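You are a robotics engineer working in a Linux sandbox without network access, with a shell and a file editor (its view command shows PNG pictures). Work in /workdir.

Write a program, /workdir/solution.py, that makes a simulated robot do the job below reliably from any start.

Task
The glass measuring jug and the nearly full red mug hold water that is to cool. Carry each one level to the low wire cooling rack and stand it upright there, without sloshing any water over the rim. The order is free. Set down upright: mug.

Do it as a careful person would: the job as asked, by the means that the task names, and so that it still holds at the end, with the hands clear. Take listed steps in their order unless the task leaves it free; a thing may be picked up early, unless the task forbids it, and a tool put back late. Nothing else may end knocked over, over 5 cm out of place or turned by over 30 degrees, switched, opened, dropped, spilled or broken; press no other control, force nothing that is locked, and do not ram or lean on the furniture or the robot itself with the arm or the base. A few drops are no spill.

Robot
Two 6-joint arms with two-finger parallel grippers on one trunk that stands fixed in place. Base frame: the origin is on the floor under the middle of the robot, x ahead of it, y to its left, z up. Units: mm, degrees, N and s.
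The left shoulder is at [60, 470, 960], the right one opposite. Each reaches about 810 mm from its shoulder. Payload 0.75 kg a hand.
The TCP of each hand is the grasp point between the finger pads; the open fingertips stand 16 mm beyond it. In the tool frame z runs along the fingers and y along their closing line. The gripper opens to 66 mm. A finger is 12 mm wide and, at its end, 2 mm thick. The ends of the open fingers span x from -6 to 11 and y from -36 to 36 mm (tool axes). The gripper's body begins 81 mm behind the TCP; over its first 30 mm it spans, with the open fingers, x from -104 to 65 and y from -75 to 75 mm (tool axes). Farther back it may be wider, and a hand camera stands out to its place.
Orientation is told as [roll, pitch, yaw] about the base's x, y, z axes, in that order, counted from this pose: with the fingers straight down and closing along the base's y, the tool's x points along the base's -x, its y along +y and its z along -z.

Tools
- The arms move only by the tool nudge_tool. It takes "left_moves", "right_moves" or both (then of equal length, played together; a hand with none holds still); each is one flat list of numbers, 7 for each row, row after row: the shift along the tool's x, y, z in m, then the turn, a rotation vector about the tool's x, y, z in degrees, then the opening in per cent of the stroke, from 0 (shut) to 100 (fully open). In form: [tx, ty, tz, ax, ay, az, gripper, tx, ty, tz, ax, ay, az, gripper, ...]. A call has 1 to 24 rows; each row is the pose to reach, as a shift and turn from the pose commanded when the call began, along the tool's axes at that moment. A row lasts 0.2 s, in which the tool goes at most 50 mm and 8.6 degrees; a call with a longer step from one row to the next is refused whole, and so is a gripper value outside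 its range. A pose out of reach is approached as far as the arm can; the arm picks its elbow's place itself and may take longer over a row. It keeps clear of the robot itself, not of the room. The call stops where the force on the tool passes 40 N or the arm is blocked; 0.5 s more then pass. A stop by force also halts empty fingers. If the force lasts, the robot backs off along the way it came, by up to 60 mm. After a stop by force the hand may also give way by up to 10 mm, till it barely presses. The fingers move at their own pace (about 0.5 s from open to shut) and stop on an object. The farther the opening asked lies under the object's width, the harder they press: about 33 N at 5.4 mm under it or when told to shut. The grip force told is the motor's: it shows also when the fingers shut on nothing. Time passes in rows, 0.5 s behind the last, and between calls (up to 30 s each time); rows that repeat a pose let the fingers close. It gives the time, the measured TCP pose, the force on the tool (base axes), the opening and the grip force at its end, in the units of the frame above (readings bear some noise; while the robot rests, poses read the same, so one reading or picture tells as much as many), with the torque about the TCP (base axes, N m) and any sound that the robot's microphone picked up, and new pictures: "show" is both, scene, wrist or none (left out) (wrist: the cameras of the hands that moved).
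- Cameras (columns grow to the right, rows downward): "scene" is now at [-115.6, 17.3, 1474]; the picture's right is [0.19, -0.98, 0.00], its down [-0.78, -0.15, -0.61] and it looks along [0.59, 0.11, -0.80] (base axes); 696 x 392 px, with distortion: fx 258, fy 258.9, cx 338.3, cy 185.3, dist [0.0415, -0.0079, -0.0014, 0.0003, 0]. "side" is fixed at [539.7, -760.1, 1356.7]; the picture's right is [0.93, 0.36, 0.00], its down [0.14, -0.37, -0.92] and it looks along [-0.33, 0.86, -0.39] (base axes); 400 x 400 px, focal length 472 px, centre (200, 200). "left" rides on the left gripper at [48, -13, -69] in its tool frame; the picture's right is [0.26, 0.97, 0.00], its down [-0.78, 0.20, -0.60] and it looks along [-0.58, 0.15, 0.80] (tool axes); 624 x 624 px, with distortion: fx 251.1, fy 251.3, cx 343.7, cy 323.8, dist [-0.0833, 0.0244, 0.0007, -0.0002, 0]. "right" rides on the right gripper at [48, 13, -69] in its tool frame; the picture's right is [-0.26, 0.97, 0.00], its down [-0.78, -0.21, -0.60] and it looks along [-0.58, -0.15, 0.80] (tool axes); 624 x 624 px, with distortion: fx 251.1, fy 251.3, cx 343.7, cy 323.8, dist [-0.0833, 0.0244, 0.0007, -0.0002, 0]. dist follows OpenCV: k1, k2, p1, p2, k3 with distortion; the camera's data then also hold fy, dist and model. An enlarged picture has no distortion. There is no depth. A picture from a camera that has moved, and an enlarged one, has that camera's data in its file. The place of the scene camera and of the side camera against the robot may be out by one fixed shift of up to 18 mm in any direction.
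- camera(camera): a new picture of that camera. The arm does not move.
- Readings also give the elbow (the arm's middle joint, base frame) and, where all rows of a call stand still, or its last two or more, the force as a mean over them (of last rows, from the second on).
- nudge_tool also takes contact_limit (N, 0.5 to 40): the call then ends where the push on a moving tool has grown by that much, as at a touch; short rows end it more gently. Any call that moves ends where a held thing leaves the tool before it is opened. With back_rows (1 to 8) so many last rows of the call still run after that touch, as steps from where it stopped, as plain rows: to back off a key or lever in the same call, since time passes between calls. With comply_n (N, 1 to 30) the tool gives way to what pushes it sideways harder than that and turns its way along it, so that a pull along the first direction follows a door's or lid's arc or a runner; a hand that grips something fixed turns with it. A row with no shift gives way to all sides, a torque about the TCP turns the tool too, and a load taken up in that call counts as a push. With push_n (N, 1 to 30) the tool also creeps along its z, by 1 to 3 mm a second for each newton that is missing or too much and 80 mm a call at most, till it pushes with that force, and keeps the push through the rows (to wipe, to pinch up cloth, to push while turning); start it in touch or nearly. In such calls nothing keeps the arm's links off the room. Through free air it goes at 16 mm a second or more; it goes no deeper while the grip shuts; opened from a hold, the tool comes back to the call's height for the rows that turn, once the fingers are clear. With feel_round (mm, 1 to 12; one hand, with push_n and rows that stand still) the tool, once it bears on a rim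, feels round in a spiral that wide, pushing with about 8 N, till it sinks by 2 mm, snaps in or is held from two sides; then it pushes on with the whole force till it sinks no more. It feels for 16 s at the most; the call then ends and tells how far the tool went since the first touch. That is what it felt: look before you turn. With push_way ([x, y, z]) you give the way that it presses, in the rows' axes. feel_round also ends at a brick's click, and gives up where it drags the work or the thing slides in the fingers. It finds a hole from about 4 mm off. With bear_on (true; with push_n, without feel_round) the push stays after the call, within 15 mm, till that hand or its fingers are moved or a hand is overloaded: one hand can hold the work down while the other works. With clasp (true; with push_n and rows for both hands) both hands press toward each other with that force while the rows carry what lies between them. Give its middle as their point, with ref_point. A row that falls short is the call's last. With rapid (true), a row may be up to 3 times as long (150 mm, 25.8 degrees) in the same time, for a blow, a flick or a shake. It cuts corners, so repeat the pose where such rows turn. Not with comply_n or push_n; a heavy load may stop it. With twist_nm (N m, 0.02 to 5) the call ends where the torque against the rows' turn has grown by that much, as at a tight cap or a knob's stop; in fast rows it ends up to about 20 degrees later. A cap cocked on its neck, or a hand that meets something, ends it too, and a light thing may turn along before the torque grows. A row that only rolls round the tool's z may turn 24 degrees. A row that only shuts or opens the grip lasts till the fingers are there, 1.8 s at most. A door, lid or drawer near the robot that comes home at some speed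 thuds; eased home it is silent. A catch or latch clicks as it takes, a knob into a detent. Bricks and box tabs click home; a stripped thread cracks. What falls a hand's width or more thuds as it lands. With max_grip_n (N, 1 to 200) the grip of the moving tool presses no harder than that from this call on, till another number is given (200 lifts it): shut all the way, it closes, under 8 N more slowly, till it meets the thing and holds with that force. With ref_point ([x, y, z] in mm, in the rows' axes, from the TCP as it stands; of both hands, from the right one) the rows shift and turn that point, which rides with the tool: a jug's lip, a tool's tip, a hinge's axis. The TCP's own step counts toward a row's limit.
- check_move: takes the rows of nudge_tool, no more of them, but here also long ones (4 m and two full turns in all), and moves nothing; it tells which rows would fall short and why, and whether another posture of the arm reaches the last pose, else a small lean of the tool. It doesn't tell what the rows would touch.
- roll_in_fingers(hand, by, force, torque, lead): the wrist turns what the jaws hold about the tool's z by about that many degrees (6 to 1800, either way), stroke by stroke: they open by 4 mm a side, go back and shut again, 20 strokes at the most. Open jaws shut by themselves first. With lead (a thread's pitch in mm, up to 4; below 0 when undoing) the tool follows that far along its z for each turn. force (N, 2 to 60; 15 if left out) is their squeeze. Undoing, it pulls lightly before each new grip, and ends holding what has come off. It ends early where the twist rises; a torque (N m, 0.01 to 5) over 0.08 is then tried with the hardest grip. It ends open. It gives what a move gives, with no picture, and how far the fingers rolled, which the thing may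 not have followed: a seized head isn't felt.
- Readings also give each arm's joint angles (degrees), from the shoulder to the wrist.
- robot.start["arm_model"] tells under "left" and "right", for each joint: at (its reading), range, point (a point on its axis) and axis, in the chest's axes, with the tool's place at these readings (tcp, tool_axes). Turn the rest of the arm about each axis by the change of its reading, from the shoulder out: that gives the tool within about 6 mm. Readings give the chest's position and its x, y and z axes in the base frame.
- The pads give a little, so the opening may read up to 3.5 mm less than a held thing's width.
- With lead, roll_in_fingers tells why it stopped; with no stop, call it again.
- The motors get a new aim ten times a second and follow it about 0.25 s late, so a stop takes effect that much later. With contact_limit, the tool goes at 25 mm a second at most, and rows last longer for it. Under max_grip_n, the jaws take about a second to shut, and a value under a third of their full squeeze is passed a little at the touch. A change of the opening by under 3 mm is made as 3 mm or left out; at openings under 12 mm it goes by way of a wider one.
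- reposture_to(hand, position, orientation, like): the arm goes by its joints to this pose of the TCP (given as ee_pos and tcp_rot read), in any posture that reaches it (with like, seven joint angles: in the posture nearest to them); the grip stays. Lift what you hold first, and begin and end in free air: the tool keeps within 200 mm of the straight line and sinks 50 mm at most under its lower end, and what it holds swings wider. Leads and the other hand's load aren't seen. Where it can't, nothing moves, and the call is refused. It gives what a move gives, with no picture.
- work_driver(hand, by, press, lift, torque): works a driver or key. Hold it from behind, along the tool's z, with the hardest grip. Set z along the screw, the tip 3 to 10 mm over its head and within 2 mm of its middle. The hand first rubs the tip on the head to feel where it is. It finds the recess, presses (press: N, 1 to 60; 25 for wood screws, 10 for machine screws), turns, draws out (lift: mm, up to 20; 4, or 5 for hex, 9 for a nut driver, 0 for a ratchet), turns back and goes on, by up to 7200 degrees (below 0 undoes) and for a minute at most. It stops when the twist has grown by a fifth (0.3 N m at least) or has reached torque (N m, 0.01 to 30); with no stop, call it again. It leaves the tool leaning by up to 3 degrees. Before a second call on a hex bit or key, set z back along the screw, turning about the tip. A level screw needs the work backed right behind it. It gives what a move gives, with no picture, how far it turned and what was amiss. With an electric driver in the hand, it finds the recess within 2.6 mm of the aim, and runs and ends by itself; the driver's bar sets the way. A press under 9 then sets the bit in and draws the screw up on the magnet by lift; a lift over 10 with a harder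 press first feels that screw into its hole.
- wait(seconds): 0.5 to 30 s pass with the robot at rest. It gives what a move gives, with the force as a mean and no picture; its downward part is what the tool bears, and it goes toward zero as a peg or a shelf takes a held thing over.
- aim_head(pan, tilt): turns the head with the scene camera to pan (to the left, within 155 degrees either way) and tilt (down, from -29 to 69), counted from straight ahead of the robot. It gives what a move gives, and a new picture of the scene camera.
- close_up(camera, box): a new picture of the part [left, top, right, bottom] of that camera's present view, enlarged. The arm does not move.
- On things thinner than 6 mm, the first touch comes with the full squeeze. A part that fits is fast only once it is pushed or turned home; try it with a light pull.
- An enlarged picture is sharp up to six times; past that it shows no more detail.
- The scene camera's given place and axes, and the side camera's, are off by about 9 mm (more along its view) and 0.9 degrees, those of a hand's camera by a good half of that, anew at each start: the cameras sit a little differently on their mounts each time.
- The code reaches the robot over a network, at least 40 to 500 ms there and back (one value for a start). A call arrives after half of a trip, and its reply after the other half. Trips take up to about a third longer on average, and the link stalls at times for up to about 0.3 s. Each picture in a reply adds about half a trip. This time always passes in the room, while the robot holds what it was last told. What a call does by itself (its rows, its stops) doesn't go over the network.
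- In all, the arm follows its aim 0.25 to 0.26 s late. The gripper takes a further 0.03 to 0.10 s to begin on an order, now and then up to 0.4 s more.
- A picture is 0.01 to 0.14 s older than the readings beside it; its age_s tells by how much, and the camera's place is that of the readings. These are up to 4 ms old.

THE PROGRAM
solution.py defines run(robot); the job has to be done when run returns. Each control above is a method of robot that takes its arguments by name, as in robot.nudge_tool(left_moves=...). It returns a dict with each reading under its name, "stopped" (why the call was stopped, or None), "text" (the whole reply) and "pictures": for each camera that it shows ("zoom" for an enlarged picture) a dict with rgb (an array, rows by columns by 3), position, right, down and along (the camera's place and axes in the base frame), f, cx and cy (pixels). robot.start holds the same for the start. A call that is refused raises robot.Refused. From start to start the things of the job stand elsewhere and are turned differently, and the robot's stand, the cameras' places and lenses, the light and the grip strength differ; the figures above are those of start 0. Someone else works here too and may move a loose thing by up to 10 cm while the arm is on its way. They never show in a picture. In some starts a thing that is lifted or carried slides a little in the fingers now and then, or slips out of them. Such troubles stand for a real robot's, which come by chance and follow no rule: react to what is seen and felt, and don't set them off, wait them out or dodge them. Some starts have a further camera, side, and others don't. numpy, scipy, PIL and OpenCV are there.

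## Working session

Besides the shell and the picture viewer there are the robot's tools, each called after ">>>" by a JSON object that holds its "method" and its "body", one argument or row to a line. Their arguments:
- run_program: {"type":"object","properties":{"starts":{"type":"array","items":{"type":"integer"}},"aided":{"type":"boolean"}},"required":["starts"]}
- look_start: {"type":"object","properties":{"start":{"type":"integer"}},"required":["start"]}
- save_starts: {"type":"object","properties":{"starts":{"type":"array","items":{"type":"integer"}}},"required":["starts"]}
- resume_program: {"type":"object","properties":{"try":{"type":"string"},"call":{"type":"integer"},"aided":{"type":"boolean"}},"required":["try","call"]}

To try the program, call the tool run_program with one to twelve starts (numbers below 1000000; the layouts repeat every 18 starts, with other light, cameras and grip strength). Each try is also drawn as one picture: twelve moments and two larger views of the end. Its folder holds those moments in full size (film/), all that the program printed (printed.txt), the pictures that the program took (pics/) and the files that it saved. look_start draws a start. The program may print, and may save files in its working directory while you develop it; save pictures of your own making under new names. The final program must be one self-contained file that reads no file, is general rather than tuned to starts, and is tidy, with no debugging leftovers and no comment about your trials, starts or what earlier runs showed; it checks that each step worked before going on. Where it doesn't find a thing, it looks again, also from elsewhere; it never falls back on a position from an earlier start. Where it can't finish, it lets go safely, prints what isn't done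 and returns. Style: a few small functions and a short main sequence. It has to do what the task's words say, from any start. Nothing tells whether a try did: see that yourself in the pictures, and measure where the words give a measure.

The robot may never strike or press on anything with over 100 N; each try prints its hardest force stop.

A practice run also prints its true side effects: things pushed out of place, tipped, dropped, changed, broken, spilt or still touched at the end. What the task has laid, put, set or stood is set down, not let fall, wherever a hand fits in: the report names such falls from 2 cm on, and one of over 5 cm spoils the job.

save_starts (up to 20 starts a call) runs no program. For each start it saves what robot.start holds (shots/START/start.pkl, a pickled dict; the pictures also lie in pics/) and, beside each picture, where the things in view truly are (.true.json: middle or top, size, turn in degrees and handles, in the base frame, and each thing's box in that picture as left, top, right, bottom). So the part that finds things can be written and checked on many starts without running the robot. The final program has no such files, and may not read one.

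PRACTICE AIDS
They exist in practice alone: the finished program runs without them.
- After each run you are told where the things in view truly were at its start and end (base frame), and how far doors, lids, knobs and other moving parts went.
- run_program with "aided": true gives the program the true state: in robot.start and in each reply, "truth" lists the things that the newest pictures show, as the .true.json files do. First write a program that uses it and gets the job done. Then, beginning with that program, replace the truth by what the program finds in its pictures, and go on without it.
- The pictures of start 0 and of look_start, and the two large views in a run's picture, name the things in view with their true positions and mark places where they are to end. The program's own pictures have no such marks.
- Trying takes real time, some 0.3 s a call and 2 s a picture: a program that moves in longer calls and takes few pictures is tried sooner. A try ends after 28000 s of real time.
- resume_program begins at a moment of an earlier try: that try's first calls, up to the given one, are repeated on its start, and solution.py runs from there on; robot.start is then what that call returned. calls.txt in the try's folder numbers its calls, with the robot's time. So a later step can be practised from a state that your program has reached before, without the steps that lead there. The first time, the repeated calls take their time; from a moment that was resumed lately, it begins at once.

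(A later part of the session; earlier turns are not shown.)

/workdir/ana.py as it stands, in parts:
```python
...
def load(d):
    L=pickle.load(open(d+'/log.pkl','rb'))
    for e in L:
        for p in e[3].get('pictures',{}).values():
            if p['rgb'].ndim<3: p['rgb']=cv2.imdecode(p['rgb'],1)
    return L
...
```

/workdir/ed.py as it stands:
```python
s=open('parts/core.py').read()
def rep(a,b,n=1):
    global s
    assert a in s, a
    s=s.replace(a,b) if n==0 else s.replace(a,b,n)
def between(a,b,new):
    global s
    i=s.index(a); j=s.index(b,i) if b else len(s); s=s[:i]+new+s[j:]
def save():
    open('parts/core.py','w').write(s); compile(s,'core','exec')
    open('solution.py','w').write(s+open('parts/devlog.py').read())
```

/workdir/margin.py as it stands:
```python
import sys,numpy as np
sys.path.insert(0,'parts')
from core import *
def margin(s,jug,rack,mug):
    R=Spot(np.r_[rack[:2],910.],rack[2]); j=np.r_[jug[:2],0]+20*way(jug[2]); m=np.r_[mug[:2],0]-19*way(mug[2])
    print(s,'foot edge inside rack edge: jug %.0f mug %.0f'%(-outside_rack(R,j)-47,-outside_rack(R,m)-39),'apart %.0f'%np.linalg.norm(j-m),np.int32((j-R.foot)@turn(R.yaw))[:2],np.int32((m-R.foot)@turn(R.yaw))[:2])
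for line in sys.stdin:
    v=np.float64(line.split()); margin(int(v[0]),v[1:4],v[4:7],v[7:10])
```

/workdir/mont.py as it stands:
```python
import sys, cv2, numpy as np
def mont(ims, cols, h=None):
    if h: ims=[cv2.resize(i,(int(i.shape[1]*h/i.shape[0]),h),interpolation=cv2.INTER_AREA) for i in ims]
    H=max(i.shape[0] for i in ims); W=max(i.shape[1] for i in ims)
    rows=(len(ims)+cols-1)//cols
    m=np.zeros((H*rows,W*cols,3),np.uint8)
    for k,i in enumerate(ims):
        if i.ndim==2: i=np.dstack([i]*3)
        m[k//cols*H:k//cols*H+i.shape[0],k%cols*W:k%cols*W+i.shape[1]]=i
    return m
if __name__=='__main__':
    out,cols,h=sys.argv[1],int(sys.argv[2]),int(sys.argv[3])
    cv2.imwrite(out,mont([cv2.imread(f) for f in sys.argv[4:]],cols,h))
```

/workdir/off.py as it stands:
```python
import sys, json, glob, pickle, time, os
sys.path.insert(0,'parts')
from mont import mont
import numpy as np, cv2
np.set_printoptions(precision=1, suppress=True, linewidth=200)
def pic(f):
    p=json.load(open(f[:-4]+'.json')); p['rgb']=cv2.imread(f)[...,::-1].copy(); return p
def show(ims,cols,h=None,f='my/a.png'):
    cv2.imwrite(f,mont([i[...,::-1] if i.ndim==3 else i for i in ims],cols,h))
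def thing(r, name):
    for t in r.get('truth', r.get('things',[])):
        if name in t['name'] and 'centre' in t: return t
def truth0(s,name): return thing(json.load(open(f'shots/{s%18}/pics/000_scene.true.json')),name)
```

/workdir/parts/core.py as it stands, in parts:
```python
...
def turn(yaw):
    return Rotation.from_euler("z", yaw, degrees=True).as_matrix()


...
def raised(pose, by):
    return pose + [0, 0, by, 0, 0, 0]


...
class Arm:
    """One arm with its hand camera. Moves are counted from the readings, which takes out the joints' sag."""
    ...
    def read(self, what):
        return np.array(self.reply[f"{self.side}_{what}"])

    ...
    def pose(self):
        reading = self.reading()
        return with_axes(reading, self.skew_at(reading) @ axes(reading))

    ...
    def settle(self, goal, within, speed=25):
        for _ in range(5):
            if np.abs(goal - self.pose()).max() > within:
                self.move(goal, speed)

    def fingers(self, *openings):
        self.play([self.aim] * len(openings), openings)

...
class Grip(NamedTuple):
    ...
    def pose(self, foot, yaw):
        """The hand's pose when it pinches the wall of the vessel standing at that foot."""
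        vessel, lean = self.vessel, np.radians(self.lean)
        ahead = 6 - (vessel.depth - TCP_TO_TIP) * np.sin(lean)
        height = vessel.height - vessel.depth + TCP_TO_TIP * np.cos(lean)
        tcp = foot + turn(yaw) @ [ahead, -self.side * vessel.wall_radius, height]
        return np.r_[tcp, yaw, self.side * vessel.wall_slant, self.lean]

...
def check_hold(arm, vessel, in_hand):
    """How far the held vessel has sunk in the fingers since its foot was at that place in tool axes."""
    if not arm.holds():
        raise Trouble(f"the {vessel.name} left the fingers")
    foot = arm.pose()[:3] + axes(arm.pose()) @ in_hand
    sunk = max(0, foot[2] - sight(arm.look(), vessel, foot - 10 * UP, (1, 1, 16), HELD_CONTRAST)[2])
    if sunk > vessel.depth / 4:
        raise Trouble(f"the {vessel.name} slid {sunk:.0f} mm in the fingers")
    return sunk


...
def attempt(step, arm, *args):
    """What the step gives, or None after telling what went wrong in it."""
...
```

```bash
cd /workdir && python3 - <<'E'
from ed import *
rep('if sunk > vessel.depth / 4:','if sunk > 2 + vessel.depth / 4:')
save()
E
grep -n -E " r |fit_outline|check_hold|choose" runs/065_start16/notes.txt | cut -c1-190 | tail -34; grep -n aim_head runs/065_start16/calls.txt; ls runs/065_start16/pics | grep right.png | tail -5
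```

```text
178:#173 248s r inspect>look_down>move [ 293.1 -329.4 1157. ] j [-23  95  92 -83] |F| 14 Fz -10 gap 66.0  [ 314. -161.  957.] 178.0 tilt 0
179:#174 253s r inspect>look_down>move [ 289.6 -181.3 1140.5] j [  -9   88   82 -136] |F| 17 Fz -11 gap 66.0  [ 314. -161.  957.] 178.0 tilt 0
180:    fit_outline [ 326.5 -158.6  915.8] d [-0.4  3.4  1.8] c 0.95
182:    choose_grip -1 lean 36 yaw 194 goal [350.7  67.9 928. ] stretch 348 527
183:#176 256s r inspect>look_down>move [ 261.8 -185.1 1126.5] j [ -14   95   79 -132] |F| 17 Fz 9 gap 66.0  [ 314. -161.  957.] 178.0 tilt 0
184:#178 257s r inspect>look_down>move [ 312.7 -173.1 1071.1] j [  -7   99   67 -137] |F| 7 Fz 7 gap 66.0  [ 314. -161.  957.] 178.0 tilt 0
185:    fit_outline [ 0.4  0.  -0.6] d [ 0.4  0.  -0.6] c 0.85
187:    fit_outline [ 327.5 -159.2  916.2] d [ 1.  -0.6  0.4] c 0.97
188:#181 262s r pinch>settle>move [ 333.6 -196.8 1042.9] j [ -13  115   48 -127] |F| 15 Fz 4 gap 66.0  [ 314. -161.  957.] 178.0 tilt 0
189:    fit_outline [ 326.9 -161.6  914.2] d [-0.6 -2.4 -2. ] c 0.79
190:#183 263s r pinch>settle>move [ 332.  -199.2 1017.5] j [ -13  119   43 -125] |F| 7 Fz 7 gap 66.0  [ 314. -161.  957.] 178.0 tilt 0
191:    fit_outline [ 326.9 -162.2  913.8] d [ 0.  -0.6 -0.4] c 0.77
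192:#185 265s r pinch>settle>move [ 332.4 -199.7 1002.8] j [ -12  122   41 -121] |F| 8 Fz 8 gap 66.0  [ 314. -161.  957.] 178.0 tilt 0
193:#186 268s r transfer>pinch>fingers [ 331.3 -198.3 1001. ] j [ -11  122   41 -122] |F| 5 Fz 0 gap 6.7  [ 312. -162.  958.] -179.0 tilt 1
194:    fit_outline [ 324.3 -163.2  914.2] d [-2.6 -1.   0.4] c 0.64
195:#188 270s r carry>settle>move [ 330.6 -198.5 1006.2] j [ -11  120   43 -124] |F| 16 Fz -16 gap 6.2  [ 313. -164.  959.] 180.0 tilt 4
196:#189 271s r carry>settle>move [ 331.8 -199.3 1011. ] j [ -12  120   43 -123] |F| 16 Fz -15 gap 6.2  [ 315. -165.  963.] 180.0 tilt 5
198:    fit_outline [ 325.3 -162.5  919.4] d [0.6 2.6 5.6] c 0.46
199:    check_hold mug sunk 4.4
200:#192 273s r carry>carry_leg>move [ 344.7 -139.3 1018.5] j [  -4  110   41 -133] |F| 18 Fz -9 gap 6.2  [ 322. -108.  970.] -172.0 tilt 5
202:    fit_outline [ 333.1 -103.1  927.9] d [0.8 2.6 6.2] c 0.47
203:    check_hold mug sunk 3.8
204:#195 276s r carry>carry_leg>move [ 369.1   37.6 1027.6] j [  25   67   53 -141] |F| 27 Fz -12 gap 6.2  [340.  64. 977.] -163.0 tilt 5
206:#197 278s r attempt>set_down>move [ 369.7   37.5 1025.6] j [  25   67   53 -141] |F| 18 Fz -7 gap 6.0  [340.  66. 976.] -164.0 tilt 3
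207:#198 279s r attempt>set_down>move [ 370.1   38.2 1025. ] j [  25   68   52 -140] |F| 24 Fz 6 gap 6.0  [340.  67. 976.] -164.0 tilt 3
208:#199 280s r attempt>set_down>move [ 370.    37.6 1024.7] j [  25   68   52 -140] |F| 25 Fz 7 gap 6.0  [340.  67. 976.] -164.0 tilt 3
209:#200 281s r attempt>set_down>move [ 370.5   36.9 1024.2] j [  25   68   52 -140] |F| 13 Fz 7 gap 6.0  [341.  66. 976.] -164.0 tilt 2
210:#201 282s r attempt>set_down>move [ 369.4   36.8 1023.9] j [  25   68   52 -141] |F| 23 Fz -9 gap 6.0  [339.  66. 976.] -164.0 tilt 2
211:#202 284s r attempt>let_go>fingers [ 367.6   38.8 1025.2] j [  25   68   52 -140] |F| 2 Fz 2 gap 33.1  [339.  69. 975.] -164.0 tilt 0
212:#203 285s r let_go>settle>move [ 367.    39.6 1054. ] j [  25   63   57 -142] |F| 22 Fz -9 gap 33.1  [339.  69. 975.] -164.0 tilt 0
213:    fit_outline [354.4  72.4 935.4] d [-12.6  32.8  15.4] c 0.74
215:#205 289s r attempt>park>move [ 353.    16.6 1104.9] j [  20   61   65 -143] |F| 10 Fz -10 gap 33.1  [339.  69. 975.] -164.0 tilt 0
216:#206 294s r park>settle>move [ 323.3 -272.5 1156.3] j [-16  91  84 -69] |F| 15 Fz 7 gap 66.0  [339.  69. 975.] -164.0 tilt 0
217:#207 300s r park>settle>move [ 298.1 -545.2 1191.8] j [-18  83 110 -19] |F| 15 Fz -12 gap 66.0  [339.  69. 975.] -164.0 tilt 0
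3:3 6.2 s aim_head
47:47 62.1 s aim_head
86:86 120.2 s aim_head
128:128 182.6 s aim_head
167:167 240.8 s aim_head
208:208 300.6 s aim_head
212_right.png
215_right.png
220_right.png
223_right.png
234_right.png
```

```bash
cd /workdir && python3 mont.py my/a.png 3 560 runs/065_start16/pics/215_right.png runs/065_start16/pics/220_right.png runs/065_start16/film/$(ls runs/065_start16/film | sed -n 11p); ls runs/065_start16/film
```

```text
00_0s.png
01_18s.png
02_40s.png
03_62s.png
04_84s.png
05_106s.png
06_122s.png
07_159s.png
08_184s.png
09_230s.png
10_270s.png
11_301s.png
```

View /workdir/my/a.png

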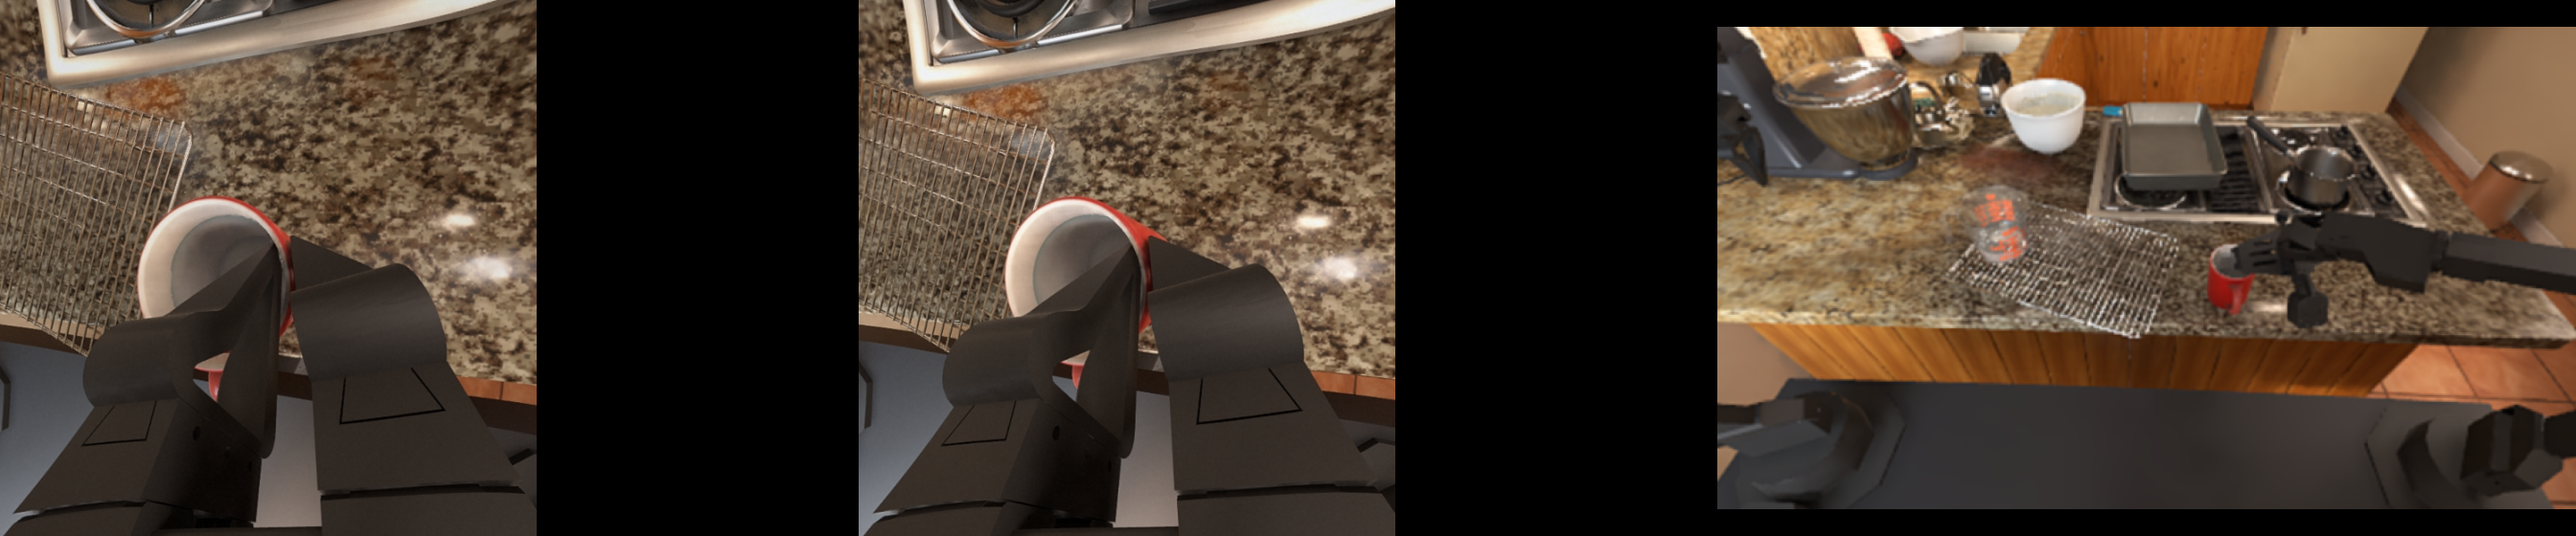

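```bash
cd /workdir && cat > seat.py <<'E'
import sys
open('/tmp/hop_trials','w').write('\n'.join(sys.argv[1:]))
open('solution.py','w').write(open('parts/core.py').read()+'''
def run(robot):
    t=open('/tmp/hop_trials').read().split(); open('/tmp/hop_trials','w').write('\\n'.join(t[1:]))
    dx,dz=map(float,t[0].split(','))
    side='right'
    robot.start.setdefault('arm_model',{side:{'point':[0,[60,-470,0]]}})
    arm=Arm(robot,side)
    def tell():
        for x in robot.camera(camera='right')['truth']:
            if 'mug' in x['name']: print('| F',arm.read('grasp_force'),'gap',arm.read('finger_gap'),'h-c %.1f'%(arm.pose()[2]-x['centre'][2]),'tilt',x['tilt'],'yaw',x['yaw'],end=' ')
    print(t[0],end=' ')
    arm.reply=robot.nudge_tool(right_moves=[0]*6+[100],max_grip_n=18.5)
    p=arm.pose(); p[:3]+=turn(p[3])@[dx,0,dz]
    arm.settle(p,0.8); print(np.round(arm.pose()-p,1)[:3],end=' ')
    arm.fingers(45, 40, 35, 30, 25, 20, 15, 10, 0, 0, 0, 0, 0, 0); tell()
    p=arm.pose()
    attempt(Arm.move,arm,raised(p,20),25); tell()
    attempt(Arm.move,arm,p+[0,60,38,0,0,0],150); tell()
''')
E
python3 seat.py 0,0 -4,0 4,0 8,0 -8,0
```

```text
(no output)
```

>>> {"method": "resume_program", "body": {
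  "try": "065_start16",
  "call": 185,
  "aided": true
}}

```text
start 16: the program ran to its end; ended at 274 s after 7 calls; force stops 0; side effects: mug is still touched; picture: runs/066_start16/film.png
truly, at the start (base frame, mm): glass measuring jug middle [350.0, 535.0, 965.0], turned -78.0 degrees; cooling rack top [400.0, 140.0, 928.0], turned 73.0 degrees; mug middle [308.0, -159.0, 957.0], turned 175.0 degrees; cooling rack middle [400.0, 140.0, 919.0], turned 73.0 degrees; near left burner knob middle [621.0, -569.0, 926.0], turned to 0.0 degrees (shut 0.0, open 200.0); milk pan middle [710.0, -365.0, 973.0], turned 45.0 degrees
truly, at the end (base frame, mm): glass measuring jug middle [415.0, 288.0, 983.0], turned -86.0 degrees; cooling rack top [400.0, 140.0, 928.0], turned 73.0 degrees; mug middle [317.0, -104.0, 989.0], turned 179.0 degrees; cooling rack middle [400.0, 140.0, 919.0], turned 73.0 degrees; clear bowl cover middle [710.0, 641.0, 1142.0], turned -90.0 degrees; milk pan middle [710.0, -365.0, 973.0], turned 45.0 degrees; stand mixer whisk middle [710.0, 647.0, 1314.0], turned to 0.0 degrees (shut 0.0, open 360.0); steel mixer bowl middle [718.0, 616.0, 1029.0], turned -71.0 degrees
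truly, parts that move: near left burner knob turns from 0 (shut) to 200 (open) degrees: 0 at the start, 0 to 0 on the way, 0 at the end; stand mixer whisk turns from 0 (shut) to 360 (open) degrees: 0 at the start, 0 to 0 on the way, 0 at the end; stand mixer speed dial turns from 0 (shut) to 180 (open) degrees: 0 at the start, 0 to 0 on the way, 0 at the end
0,0 [0. 0. 0.] | F 20.5 gap 6.7 h-c 43.2 tilt 1 yaw -179.0 | F 19.6 gap 6.2 h-c 48.8 tilt 6 yaw 180.0 | F 19.8 gap 6.2 h-c 47.9 tilt 6 yaw 179.0
```

>>> {"method": "resume_program", "body": {
  "try": "065_start16",
  "call": 185,
  "aided": true
}}

```text
start 16: the program ran to its end; ended at 279 s after 12 calls; force stops 0; side effects: mug is still touched; picture: runs/067_start16/film.png
truly, at the start (base frame, mm): glass measuring jug middle [350.0, 535.0, 965.0], turned -78.0 degrees; cooling rack top [400.0, 140.0, 928.0], turned 73.0 degrees; mug middle [308.0, -159.0, 957.0], turned 175.0 degrees; cooling rack middle [400.0, 140.0, 919.0], turned 73.0 degrees; near left burner knob middle [621.0, -569.0, 926.0], turned to 0.0 degrees (shut 0.0, open 200.0); milk pan middle [710.0, -365.0, 973.0], turned 45.0 degrees
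truly, at the end (base frame, mm): glass measuring jug middle [415.0, 288.0, 983.0], turned -86.0 degrees; cooling rack top [400.0, 140.0, 928.0], turned 73.0 degrees; mug middle [318.0, -103.0, 995.0], turned 176.0 degrees; cooling rack middle [400.0, 140.0, 919.0], turned 73.0 degrees; clear bowl cover middle [710.0, 641.0, 1142.0], turned -90.0 degrees; milk pan middle [710.0, -365.0, 973.0], turned 45.0 degrees; stand mixer whisk middle [710.0, 647.0, 1314.0], turned to 0.0 degrees (shut 0.0, open 360.0); steel mixer bowl middle [718.0, 616.0, 1029.0], turned -71.0 degrees
truly, parts that move: near left burner knob turns from 0 (shut) to 200 (open) degrees: 0 at the start, 0 to 0 on the way, 0 at the end; stand mixer whisk turns from 0 (shut) to 360 (open) degrees: 0 at the start, 0 to 0 on the way, 0 at the end
-4,0 [ 0.1 -0.1  0.6] | F 22.4 gap 6.0 h-c 43.9 tilt 1 yaw 176.0 | F 22.6 gap 6.2 h-c 48.0 tilt 4 yaw 176.0 | F 22.5 gap 6.2 h-c 46.9 tilt 4 yaw 176.0
```

>>> {"method": "resume_program", "body": {
  "try": "065_start16",
  "call": 185,
  "aided": true
}}

```text
start 16: the program ran to its end; ended at 278 s after 11 calls; force stops 0; side effects: mug is still touched; picture: runs/068_start16/film.png
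truly, at the start (base frame, mm): glass measuring jug middle [350.0, 535.0, 965.0], turned -78.0 degrees; cooling rack top [400.0, 140.0, 928.0], turned 73.0 degrees; mug middle [308.0, -159.0, 957.0], turned 175.0 degrees; cooling rack middle [400.0, 140.0, 919.0], turned 73.0 degrees; near left burner knob middle [621.0, -569.0, 926.0], turned to 0.0 degrees (shut 0.0, open 200.0); milk pan middle [710.0, -365.0, 973.0], turned 45.0 degrees
truly, at the end (base frame, mm): glass measuring jug middle [415.0, 288.0, 983.0], turned -86.0 degrees; cooling rack top [400.0, 140.0, 928.0], turned 73.0 degrees; mug middle [315.0, -104.0, 994.0], turned 178.0 degrees; cooling rack middle [400.0, 140.0, 919.0], turned 73.0 degrees; clear bowl cover middle [710.0, 641.0, 1142.0], turned -90.0 degrees; milk pan middle [710.0, -365.0, 973.0], turned 45.0 degrees; stand mixer whisk middle [710.0, 647.0, 1314.0], turned to 0.0 degrees (shut 0.0, open 360.0); steel mixer bowl middle [718.0, 616.0, 1029.0], turned -71.0 degrees
truly, parts that move: near left burner knob turns from 0 (shut) to 200 (open) degrees: 0 at the start, 0 to 0 on the way, 0 at the end; stand mixer whisk turns from 0 (shut) to 360 (open) degrees: 0 at the start, 0 to 0 on the way, 0 at the end
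4,0 [ 0.4 -0.1  0.5] | F 23.5 gap 6.0 h-c 48.1 tilt 0 yaw 179.0 | F 23.3 gap 6.0 h-c 52.7 tilt 5 yaw 178.0 | F 23.0 gap 6.0 h-c 51.7 tilt 5 yaw 178.0
```

>>> {"method": "resume_program", "body": {
  "try": "065_start16",
  "call": 185,
  "aided": true
}}

```text
start 16: the program ran to its end; ended at 279 s after 12 calls; force stops 0; side effects: mug is still touched; picture: runs/069_start16/film.png
truly, at the start (base frame, mm): glass measuring jug middle [350.0, 535.0, 965.0], turned -78.0 degrees; cooling rack top [400.0, 140.0, 928.0], turned 73.0 degrees; mug middle [308.0, -159.0, 957.0], turned 175.0 degrees; cooling rack middle [400.0, 140.0, 919.0], turned 73.0 degrees; near left burner knob middle [621.0, -569.0, 926.0], turned to 0.0 degrees (shut 0.0, open 200.0); milk pan middle [710.0, -365.0, 973.0], turned 45.0 degrees
truly, at the end (base frame, mm): glass measuring jug middle [415.0, 288.0, 983.0], turned -86.0 degrees; cooling rack top [400.0, 140.0, 928.0], turned 73.0 degrees; mug middle [317.0, -110.0, 987.0], turned -173.0 degrees; cooling rack middle [400.0, 140.0, 919.0], turned 73.0 degrees; clear bowl cover middle [710.0, 641.0, 1142.0], turned -90.0 degrees; milk pan middle [710.0, -365.0, 973.0], turned 45.0 degrees; stand mixer whisk middle [710.0, 647.0, 1314.0], turned to 0.0 degrees (shut 0.0, open 360.0); steel mixer bowl middle [718.0, 616.0, 1029.0], turned -71.0 degrees
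truly, parts that move: near left burner knob turns from 0 (shut) to 200 (open) degrees: 0 at the start, 0 to 0 on the way, 0 at the end; stand mixer whisk turns from 0 (shut) to 360 (open) degrees: 0 at the start, 0 to 0 on the way, 0 at the end
8,0 [0.8 0.5 0.9] | F 19.8 gap 6.7 h-c 44.3 tilt 2 yaw -169.0 | F 19.9 gap 7.0 h-c 53.3 tilt 11 yaw -173.0 | F 19.7 gap 7.0 h-c 52.9 tilt 12 yaw -173.0
```

>>> {"method": "resume_program", "body": {
  "try": "065_start16",
  "call": 185,
  "aided": true
}}

```text
start 16: the program ran to its end; ended at 277 s after 10 calls; force stops 0; side effects: mug is still touched; picture: runs/070_start16/film.png
truly, at the start (base frame, mm): glass measuring jug middle [350.0, 535.0, 965.0], turned -78.0 degrees; cooling rack top [400.0, 140.0, 928.0], turned 73.0 degrees; mug middle [308.0, -159.0, 957.0], turned 175.0 degrees; cooling rack middle [400.0, 140.0, 919.0], turned 73.0 degrees; near left burner knob middle [621.0, -569.0, 926.0], turned to 0.0 degrees (shut 0.0, open 200.0); milk pan middle [710.0, -365.0, 973.0], turned 45.0 degrees
truly, at the end (base frame, mm): glass measuring jug middle [415.0, 288.0, 983.0], turned -86.0 degrees; cooling rack top [400.0, 140.0, 928.0], turned 73.0 degrees; mug middle [331.0, -99.0, 990.0], turned 164.0 degrees; cooling rack middle [400.0, 140.0, 919.0], turned 73.0 degrees; clear bowl cover middle [710.0, 641.0, 1142.0], turned -90.0 degrees; milk pan middle [710.0, -365.0, 973.0], turned 45.0 degrees; stand mixer whisk middle [710.0, 647.0, 1314.0], turned to 0.0 degrees (shut 0.0, open 360.0); steel mixer bowl middle [718.0, 616.0, 1029.0], turned -71.0 degrees
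truly, parts that move: near left burner knob turns from 0 (shut) to 200 (open) degrees: 0 at the start, 0 to 0 on the way, 0 at the end; stand mixer whisk turns from 0 (shut) to 360 (open) degrees: 0 at the start, 0 to 0 on the way, 0 at the end
-8,0 [0.  0.4 0.7] | F 20.5 gap 6.5 h-c 45.4 tilt 0 yaw 168.0 | F 20.6 gap 6.7 h-c 53.2 tilt 8 yaw 165.0 | F 20.7 gap 6.7 h-c 52.8 tilt 10 yaw 164.0
```

```bash
cd /workdir && cat > t_end.py <<'E'
from off import *
for name,sd,z in (('mug','right',975),('jug','left',983)):
  rows=[]
  for d in sys.argv[1:]:
    L=pickle.load(open(d+'/log.pkl','rb'))
    mv=[(st,r) for n,st,kw,r in L if n=='nudge_tool' and sd+'_moves' in kw]
    k=max(j for j,(st,r) in enumerate(mv) if 'carry_leg' in st)
    p0=[r for st,r in mv[:k] if 'pinch' in st][-1][sd+'_ee_pos']; a=mv[k-1][1][sd+'_ee_pos']; b=mv[k][1][sd+'_ee_pos']
    sh=np.array([60,470 if sd=='left' else -470]); R=lambda p:np.linalg.norm(p[:2]-sh)
    t=thing(mv[k][1],name); t0=thing(mv[k-1][1],name)
    if t and t0: rows.append((round(R(b)-R(a)),round(R(b)-R(p0)),d[5:],t0['centre'][2]-z+18,t['centre'][2]-z,round(b[2]-p0[2]-18,1),t['tilt']))
  print(name,'dR cross, dR total, run, clearance before, headroom after, hand headroom, tilt')
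  for r in sorted(rows): print(*r)
E
python3 t_end.py runs/063* runs/064* runs/065*
```

```text
mug dR cross, dR total, run, clearance before, headroom after, hand headroom, tilt
-28 -43 064_start331 10.0 18.0 18.6 1
4 3 063_start314 10.0 12.0 11.8 1
10 -6 064_start326 5.0 20.0 19.9 2
43 44 065_start8 5.0 20.0 19.3 1
46 46 063_start309 9.0 10.0 12.5 2
57 57 063_start316 8.0 19.0 16.9 2
61 66 065_start9 15.0 13.0 12.7 1
64 59 065_start1 15.0 8.0 7.7 0
67 76 064_start327 14.0 14.0 11.8 1
68 77 063_start315 21.0 13.0 11.4 1
79 82 064_start329 15.0 11.0 13.2 3
85 83 063_start307 18.0 3.0 5.5 2
91 90 064_start341 9.0 11.0 12.4 0
91 93 064_start325 14.0 6.0 6.3 1
98 106 065_start17 13.0 10.0 11.9 2
100 107 063_start323 12.0 11.0 10.1 2
101 107 064_start336 13.0 5.0 12.1 3
105 110 063_start318 15.0 12.0 10.5 2
105 135 063_start320 16.0 11.0 10.2 1
106 161 064_start324 13.0 11.0 9.7 0
107 107 064_start338 12.0 14.0 12.7 2
109 155 065_start14 12.0 6.0 10.3 3
116 150 064_start328 16.0 8.0 8.4 1
126 145 064_start330 12.0 12.0 10.3 1
126 156 065_start15 15.0 10.0 8.7 1
137 158 063_start321 16.0 10.0 8.6 2
156 193 063_start322 14.0 3.0 7.1 2
157 156 063_start317 11.0 10.0 11.0 2
158 210 065_start16 13.0 2.0 8.6 5
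159 196 064_start340 14.0 4.0 7.3 3
165 164 065_start11 8.0 12.0 12.9 2
175 214 063_start319 12.0 10.0 10.4 1
jug dR cross, dR total, run, clearance before, headroom after, hand headroom, tilt
-19 -19 065_start8 12.0 15.0 14.2 2
13 -5 063_start314 15.0 19.0 20.5 2
14 6 065_start17 3.0 21.0 21.0 2
15 5 063_start323 2.0 21.0 21.0 2
22 6 065_start14 11.0 19.0 19.2 2
36 31 064_start341 2.0 16.0 24.5 3
38 40 063_start320 14.0 14.0 19.0 4
42 37 063_start319 18.0 16.0 16.8 3
47 47 065_start1 11.0 19.0 16.7 2
48 38 064_start338 16.0 22.0 18.5 3
50 36 064_start325 17.0 19.0 15.0 3
53 42 064_start324 14.0 21.0 18.8 4
60 60 065_start15 11.0 21.0 18.3 3
61 50 063_start316 13.0 19.0 18.4 4
62 34 063_start315 5.0 13.0 14.9 2
63 37 064_start328 19.0 18.0 15.0 1
65 55 064_start329 15.0 22.0 21.0 2
66 59 063_start307 14.0 21.0 17.7 3
78 53 065_start9 7.0 13.0 14.7 3
87 94 063_start321 16.0 17.0 14.8 3
91 93 063_start317 18.0 21.0 17.8 3
92 95 065_start11 12.0 20.0 16.8 3
94 99 063_start322 15.0 16.0 13.9 3
95 99 064_start340 14.0 18.0 15.4 3
98 103 063_start309 11.0 16.0 24.5 4
103 119 064_start327 16.0 18.0 14.1 4
106 118 063_start318 13.0 16.0 14.7 2
106 133 064_start330 14.0 17.0 15.0 3
106 134 064_start336 11.0 15.0 14.1 2
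106 143 064_start331 14.0 18.0 13.9 3
108 115 065_start16 13.0 17.0 16.6 1
134 133 064_start326 10.0 21.0 19.1 3
```

```bash
cd /workdir && cp parts/core.py solution.py && cp parts/core.py final_v3.py && python3 -c "import ast;ast.parse(open('solution.py').read())" && grep -n -i -E "open\(|pickle|truth|debug|trial|start [0-9]" solution.py; awk 'length>120' solution.py | wc -l; wc -l solution.py
```

```text
0
662 solution.py
```

>>> {"method": "run_program", "body": {
  "starts": [400,401,402,403,404,405,406,407,408,409,410,411]
}}

```text
start 400: the program ran to its end; ended at 142 s after 96 calls; force stops 0; side effects: none; picture: runs/071_start400/film.png
truly, at the start (base frame, mm): glass measuring jug middle [480.0, 365.0, 965.0], turned 160.0 degrees; cooling rack top [450.0, 0.0, 928.0], turned -90.0 degrees; mug middle [370.0, -313.0, 957.0], turned -171.0 degrees; cooling rack middle [450.0, 0.0, 919.0], turned -90.0 degrees
truly, at the end (base frame, mm): glass measuring jug middle [357.0, 74.0, 983.0], turned 81.0 degrees; cooling rack top [450.0, 0.0, 928.0], turned -90.0 degrees; mug middle [340.0, -106.0, 975.0], turned -171.0 degrees
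truly, parts that move: stand mixer whisk turns from 0 (shut) to 360 (open) degrees: 0 at the start, 0 to 0 on the way, 0 at the end; near left burner knob turns from 0 (shut) to 200 (open) degrees: 0 at the start, 0 to 0 on the way, 0 at the end

start 401: the program ran to its end; ended at 249 s after 137 calls; force stops 0; side effects: none; picture: runs/071_start401/film.png
truly, at the start (base frame, mm): glass measuring jug middle [429.0, 333.0, 965.0], turned 162.0 degrees; cooling rack top [392.0, 9.0, 928.0], turned -95.0 degrees; mug middle [449.0, -438.0, 957.0], turned -159.0 degrees; cooling rack middle [392.0, 9.0, 919.0], turned -95.0 degrees
truly, at the end (base frame, mm): glass measuring jug middle [365.0, 164.0, 983.0], turned 171.0 degrees; cooling rack top [392.0, 9.0, 928.0], turned -95.0 degrees; mug middle [337.0, -65.0, 975.0], turned -78.0 degrees; clear bowl cover middle [710.0, 541.0, 1142.0], turned -90.0 degrees; near left burner knob middle [621.0, -669.0, 926.0], turned to 0.0 degrees (shut 0.0, open 200.0); stand mixer speed dial middle [655.0, 762.0, 1080.0], turned to 0.0 degrees (shut 0.0, open 180.0); stand mixer whisk middle [710.0, 547.0, 1314.0], turned to 0.0 degrees (shut 0.0, open 360.0); milk pan middle [710.0, -465.0, 973.0], turned 45.0 degrees; steel mixer bowl middle [719.0, 516.0, 1029.0], turned -71.0 degrees
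truly, parts that move: stand mixer speed dial turns from 0 (shut) to 180 (open) degrees: 0 at the start, 0 to 0 on the way, 0 at the end; stand mixer whisk turns from 0 (shut) to 360 (open) degrees: 0 at the start, 0 to 0 on the way, 0 at the end; near left burner knob turns from 0 (shut) to 200 (open) degrees: 0 at the start, 0 to 0 on the way, 0 at the end; near right burner knob turns from 0 (shut) to 200 (open) degrees: 0 at the start, 0 to 0 on the way, 0 at the end
transfer: the mug is not where it was seen

start 402: the program ran to its end; ended at 135 s after 97 calls; force stops 0; side effects: none; picture: runs/071_start402/film.png
truly, at the start (base frame, mm): glass measuring jug middle [390.0, 424.0, 965.0], turned 9.0 degrees; cooling rack top [469.0, 24.0, 928.0], turned 93.0 degrees; mug middle [408.0, -329.0, 957.0], turned -89.0 degrees; cooling rack middle [469.0, 24.0, 919.0], turned 93.0 degrees
truly, at the end (base frame, mm): glass measuring jug middle [400.0, 111.0, 983.0], turned 9.0 degrees; cooling rack top [469.0, 24.0, 928.0], turned 93.0 degrees; mug middle [434.0, -114.0, 975.0], turned -91.0 degrees
truly, parts that move: stand mixer whisk turns from 0 (shut) to 360 (open) degrees: 0 at the start, 0 to 0 on the way, 0 at the end; stand mixer speed dial turns from 0 (shut) to 180 (open) degrees: 0 at the start, 0 to 0 on the way, 0 at the end; near left burner knob turns from 0 (shut) to 200 (open) degrees: 0 at the start, 0 to 0 on the way, 0 at the end

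start 403: the program ran to its end; ended at 127 s after 96 calls; force stops 0; side effects: none; picture: runs/071_start403/film.png
truly, at the start (base frame, mm): glass measuring jug middle [458.0, 317.0, 965.0], turned 63.0 degrees; cooling rack top [453.0, -72.0, 928.0], turned -99.0 degrees; mug middle [523.0, -404.0, 957.0], turned 74.0 degrees; cooling rack middle [453.0, -72.0, 919.0], turned -99.0 degrees
truly, at the end (base frame, mm): glass measuring jug middle [418.0, 25.0, 983.0], turned 60.0 degrees; cooling rack top [453.0, -72.0, 928.0], turned -99.0 degrees; mug middle [394.0, -147.0, 975.0], turned 75.0 degrees; stand mixer speed dial middle [705.0, 662.0, 1080.0], turned to 0.0 degrees (shut 0.0, open 180.0); stand mixer plug middle [640.0, 828.0, 1090.0], turned 0.0 degrees
truly, parts that move: stand mixer speed dial turns from 0 (shut) to 180 (open) degrees: 0 at the start, 0 to 0 on the way, 0 at the end; stand mixer whisk turns from 0 (shut) to 360 (open) degrees: 0 at the start, 0 to 0 on the way, 0 at the end; stand mixer head turns from 0 (shut) to 58 (open) degrees: 58 at the start, 58 to 58 on the way, 58 at the end; near left burner knob turns from 0 (shut) to 200 (open) degrees: 0 at the start, 0 to 0 on the way, 0 at the end; near right burner knob turns from 0 (shut) to 200 (open) degrees: 0 at the start, 0 to 0 on the way, 0 at the end

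start 404: the program ran to its end; ended at 178 s after 131 calls; force stops 0; side effects: none; picture: runs/071_start404/film.png
truly, at the start (base frame, mm): glass measuring jug middle [517.0, 370.0, 965.0], turned 90.0 degrees; cooling rack top [435.0, 34.0, 928.0], turned -77.0 degrees; mug middle [511.0, -264.0, 957.0], turned -92.0 degrees; cooling rack middle [435.0, 34.0, 919.0], turned -77.0 degrees
truly, at the end (base frame, mm): glass measuring jug middle [371.0, 115.0, 983.0], turned 77.0 degrees; cooling rack top [435.0, 34.0, 928.0], turned -77.0 degrees; mug middle [434.0, -89.0, 975.0], turned -90.0 degrees
truly, parts that move: near left burner knob turns from 0 (shut) to 200 (open) degrees: 0 at the start, 0 to 0 on the way, 0 at the end; stand mixer whisk turns from 0 (shut) to 360 (open) degrees: 0 at the start, 0 to 0 on the way, 0 at the end; stand mixer speed dial turns from 0 (shut) to 180 (open) degrees: 0 at the start, 0 to 0 on the way, 0 at the end
transfer: the jug slid 19 mm in the fingers

start 405: the program ran to its end; ended at 144 s after 97 calls; force stops 0; side effects: none; picture: runs/071_start405/film.png
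truly, at the start (base frame, mm): glass measuring jug middle [432.0, 469.0, 965.0], turned 163.0 degrees; cooling rack top [445.0, 116.0, 928.0], turned 97.0 degrees; mug middle [521.0, -227.0, 957.0], turned -16.0 degrees; cooling rack middle [445.0, 116.0, 919.0], turned 97.0 degrees
truly, at the end (base frame, mm): glass measuring jug middle [383.0, 210.0, 983.0], turned 93.0 degrees; cooling rack top [445.0, 116.0, 928.0], turned 97.0 degrees; mug middle [428.0, 34.0, 975.0], turned 14.0 degrees
truly, parts that move: near left burner knob turns from 0 (shut) to 200 (open) degrees: 0 at the start, 0 to 0 on the way, 0 at the end; stand mixer whisk turns from 0 (shut) to 360 (open) degrees: 0 at the start, 0 to 0 on the way, 0 at the end

start 406: the program ran to its end; ended at 126 s after 96 calls; force stops 0; side effects: none; picture: runs/071_start406/film.png
truly, at the start (base frame, mm): glass measuring jug middle [446.0, 437.0, 965.0], turned 74.0 degrees; cooling rack top [400.0, 50.0, 928.0], turned -90.0 degrees; mug middle [490.0, -307.0, 957.0], turned -84.0 degrees; cooling rack middle [400.0, 50.0, 919.0], turned -90.0 degrees
truly, at the end (base frame, mm): glass measuring jug middle [337.0, 143.0, 983.0], turned 60.0 degrees; cooling rack top [400.0, 50.0, 928.0], turned -90.0 degrees; mug middle [358.0, -73.0, 975.0], turned -80.0 degrees; clear bowl cover middle [710.0, 591.0, 1142.0], turned -90.0 degrees; near left burner knob middle [621.0, -619.0, 926.0], turned to 0.0 degrees (shut 0.0, open 200.0); stand mixer whisk middle [710.0, 597.0, 1314.0], turned to 0.0 degrees (shut 0.0, open 360.0); steel mixer bowl middle [719.0, 566.0, 1029.0], turned -71.0 degrees
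truly, parts that move: stand mixer whisk turns from 0 (shut) to 360 (open) degrees: 0 at the start, 0 to 0 on the way, 0 at the end; near left burner knob turns from 0 (shut) to 200 (open) degrees: 0 at the start, 0 to 0 on the way, 0 at the end; stand mixer speed dial turns from 0 (shut) to 180 (open) degrees: 0 at the start, 0 to 0 on the way, 0 at the end; stand mixer head turns from 0 (shut) to 58 (open) degrees: 58 at the start, 58 to 58 on the way, 58 at the end; near right burner knob turns from 0 (shut) to 200 (open) degrees: 0 at the start, 0 to 0 on the way, 0 at the end

start 407: the program ran to its end; ended at 120 s after 88 calls; force stops 0; side effects: none; picture: runs/071_start407/film.png
truly, at the start (base frame, mm): glass measuring jug middle [446.0, 316.0, 965.0], turned 83.0 degrees; cooling rack top [394.0, -42.0, 928.0], turned -74.0 degrees; mug middle [311.0, -346.0, 957.0], turned -86.0 degrees; cooling rack middle [394.0, -42.0, 919.0], turned -74.0 degrees
truly, at the end (base frame, mm): glass measuring jug middle [306.0, 21.0, 983.0], turned 75.0 degrees; cooling rack top [394.0, -42.0, 928.0], turned -74.0 degrees; mug middle [362.0, -182.0, 975.0], turned -86.0 degrees; stand mixer speed dial middle [655.0, 712.0, 1080.0], turned to 0.0 degrees (shut 0.0, open 180.0); clear bowl cover middle [710.0, 491.0, 1142.0], turned -90.0 degrees; milk pan middle [710.0, -515.0, 973.0], turned 45.0 degrees; stand mixer whisk middle [710.0, 497.0, 1314.0], turned to 0.0 degrees (shut 0.0, open 360.0); near left burner knob middle [621.0, -719.0, 926.0], turned to 0.0 degrees (shut 0.0, open 200.0); steel mixer bowl middle [718.0, 466.0, 1029.0], turned -71.0 degrees
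truly, parts that move: stand mixer speed dial turns from 0 (shut) to 180 (open) degrees: 0 at the start, 0 to 0 on the way, 0 at the end; stand mixer whisk turns from 0 (shut) to 360 (open) degrees: 0 at the start, 0 to 0 on the way, 0 at the end; near left burner knob turns from 0 (shut) to 200 (open) degrees: 0 at the start, 0 to 0 on the way, 0 at the end; stand mixer head turns from 0 (shut) to 58 (open) degrees: 58 at the start, 58 to 58 on the way, 58 at the end

start 408: the program ran to its end; ended at 238 s after 163 calls; force stops 0; side effects: none; picture: runs/071_start408/film.png
truly, at the start (base frame, mm): glass measuring jug middle [398.0, 459.0, 965.0], turned -13.0 degrees; cooling rack top [397.0, -25.0, 928.0], turned 85.0 degrees; mug middle [363.0, -299.0, 957.0], turned 9.0 degrees; cooling rack middle [397.0, -25.0, 919.0], turned 85.0 degrees
truly, at the end (base frame, mm): glass measuring jug middle [372.0, 86.0, 983.0], turned -121.0 degrees; cooling rack top [397.0, -25.0, 928.0], turned 85.0 degrees; mug middle [353.0, -118.0, 975.0], turned 7.0 degrees; clear bowl cover middle [710.0, 541.0, 1142.0], turned -90.0 degrees; near left burner knob middle [621.0, -669.0, 926.0], turned to 0.0 degrees (shut 0.0, open 200.0); stand mixer speed dial middle [655.0, 762.0, 1080.0], turned to 0.0 degrees (shut 0.0, open 180.0); stand mixer whisk middle [710.0, 547.0, 1314.0], turned to 0.0 degrees (shut 0.0, open 360.0); milk pan middle [710.0, -465.0, 973.0], turned 45.0 degrees; steel mixer bowl middle [719.0, 516.0, 1029.0], turned -71.0 degrees
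truly, parts that move: stand mixer speed dial turns from 0 (shut) to 180 (open) degrees: 0 at the start, 0 to 0 on the way, 0 at the end; stand mixer whisk turns from 0 (shut) to 360 (open) degrees: 0 at the start, 0 to 0 on the way, 0 at the end; near left burner knob turns from 0 (shut) to 200 (open) degrees: 0 at the start, 0 to 0 on the way, 0 at the end
transfer: the jug slid 22 mm in the fingers
transfer: the jug is not where it was seen

start 409: the program ran to its end; ended at 124 s after 90 calls; force stops 0; side effects: none; picture: runs/071_start409/film.png
truly, at the start (base frame, mm): glass measuring jug middle [425.0, 399.0, 965.0], turned 107.0 degrees; cooling rack top [383.0, 66.0, 928.0], turned 97.0 degrees; mug middle [310.0, -273.0, 957.0], turned -56.0 degrees; cooling rack middle [383.0, 66.0, 919.0], turned 97.0 degrees
truly, at the end (base frame, mm): glass measuring jug middle [311.0, 143.0, 983.0], turned 77.0 degrees; cooling rack top [383.0, 66.0, 928.0], turned 97.0 degrees; mug middle [353.0, -69.0, 975.0], turned -58.0 degrees; clear bowl cover middle [710.0, 591.0, 1142.0], turned -90.0 degrees; near left burner knob middle [621.0, -619.0, 926.0], turned to 0.0 degrees (shut 0.0, open 200.0); stand mixer whisk middle [710.0, 597.0, 1314.0], turned to 0.0 degrees (shut 0.0, open 360.0); steel mixer bowl middle [718.0, 566.0, 1029.0], turned -71.0 degrees; milk pan middle [710.0, -415.0, 973.0], turned 45.0 degrees
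truly, parts that move: stand mixer whisk turns from 0 (shut) to 360 (open) degrees: 0 at the start, 0 to 0 on the way, 0 at the end; near left burner knob turns from 0 (shut) to 200 (open) degrees: 0 at the start, 0 to 0 on the way, 0 at the end; stand mixer speed dial turns from 0 (shut) to 180 (open) degrees: 0 at the start, 0 to 0 on the way, 0 at the end

start 410: the program ran to its end; ended at 146 s after 98 calls; force stops 0; side effects: none; picture: runs/071_start410/film.png
truly, at the start (base frame, mm): glass measuring jug middle [437.0, 417.0, 965.0], turned 34.0 degrees; cooling rack top [450.0, 50.0, 928.0], turned -90.0 degrees; mug middle [388.0, -315.0, 957.0], turned -174.0 degrees; cooling rack middle [450.0, 50.0, 919.0], turned -90.0 degrees
truly, at the end (base frame, mm): glass measuring jug middle [407.0, 146.0, 983.0], turned 31.0 degrees; cooling rack top [450.0, 50.0, 928.0], turned -90.0 degrees; mug middle [409.0, -56.0, 975.0], turned -153.0 degrees
truly, parts that move: stand mixer whisk turns from 0 (shut) to 360 (open) degrees: 0 at the start, 0 to 0 on the way, 0 at the end; stand mixer speed dial turns from 0 (shut) to 180 (open) degrees: 0 at the start, 0 to 0 on the way, 0 at the end; near left burner knob turns from 0 (shut) to 200 (open) degrees: 0 at the start, 0 to 0 on the way, 0 at the end

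start 411: the program ran to its end; ended at 128 s after 92 calls; force stops 0; side effects: none; picture: runs/071_start411/film.png
truly, at the start (base frame, mm): glass measuring jug middle [457.0, 381.0, 965.0], turned -123.0 degrees; cooling rack top [450.0, 50.0, 928.0], turned -90.0 degrees; mug middle [417.0, -279.0, 957.0], turned -69.0 degrees; cooling rack middle [450.0, 50.0, 919.0], turned -90.0 degrees
truly, at the end (base frame, mm): glass measuring jug middle [432.0, 166.0, 983.0], turned -123.0 degrees; cooling rack top [450.0, 50.0, 928.0], turned -90.0 degrees; mug middle [436.0, -79.0, 975.0], turned -73.0 degrees
truly, parts that move: near left burner knob turns from 0 (shut) to 200 (open) degrees: 0 at the start, 0 to 0 on the way, 0 at the end; stand mixer whisk turns from 0 (shut) to 360 (open) degrees: 0 at the start, 0 to 0 on the way, 0 at the end
```

```bash
cd /workdir && python3 margin.py <<'E'
400 357 74 81 450 0 -90 340 -106 -171
401 365 164 171 392 9 -95 337 -65 -78
402 400 111 9 469 24 93 434 -114 -91
403 418 25 60 453 -72 -99 394 -147 75
404 371 115 77 435 34 -77 434 -89 -90
405 383 210 93 445 116 97 428 34 14
406 337 143 60 400 50 -90 358 -73 -80
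407 306 21 75 394 -42 -74 362 -182 -86
408 372 86 -121 397 -25 85 353 -118 7
409 311 143 77 383 66 97 353 -69 -58
410 407 146 31 450 50 -90 409 -56 -153
411 432 166 -123 450 50 -90 436 -79 -73
E
python3 mont.py my/a.png 3 360 runs/071_*/film/11_*.png
```

```text
400 foot edge inside rack edge: jug -7 mug -0 apart 197 [-93 -89] [103 -91]
401 foot edge inside rack edge: jug -0 mug 37 apart 214 [-153  -60] [ 60 -53]
402 foot edge inside rack edge: jug 39 mug 44 apart 210 [92 44] [-117   40]
403 foot edge inside rack edge: jug 40 mug 42 apart 211 [-109  -42] [102 -48]
404 foot edge inside rack edge: jug 42 mug 60 apart 213 [-111  -35] [101 -24]
405 foot edge inside rack edge: jug 32 mug 45 apart 202 [120  48] [-81  45]
406 foot edge inside rack edge: jug 30 mug 46 apart 215 [-110  -52] [104 -45]
407 foot edge inside rack edge: jug 26 mug 26 apart 209 [-101  -56] [107 -65]
408 foot edge inside rack edge: jug 40 mug 37 apart 191 [90 43] [-100   54]
409 foot edge inside rack edge: jug 28 mug 37 apart 217 [103  55] [-113   54]
410 foot edge inside rack edge: jug 47 mug 64 apart 204 [-106  -25] [ 97 -24]
411 foot edge inside rack edge: jug 54 mug 50 apart 210 [-99 -28] [110 -19]
```

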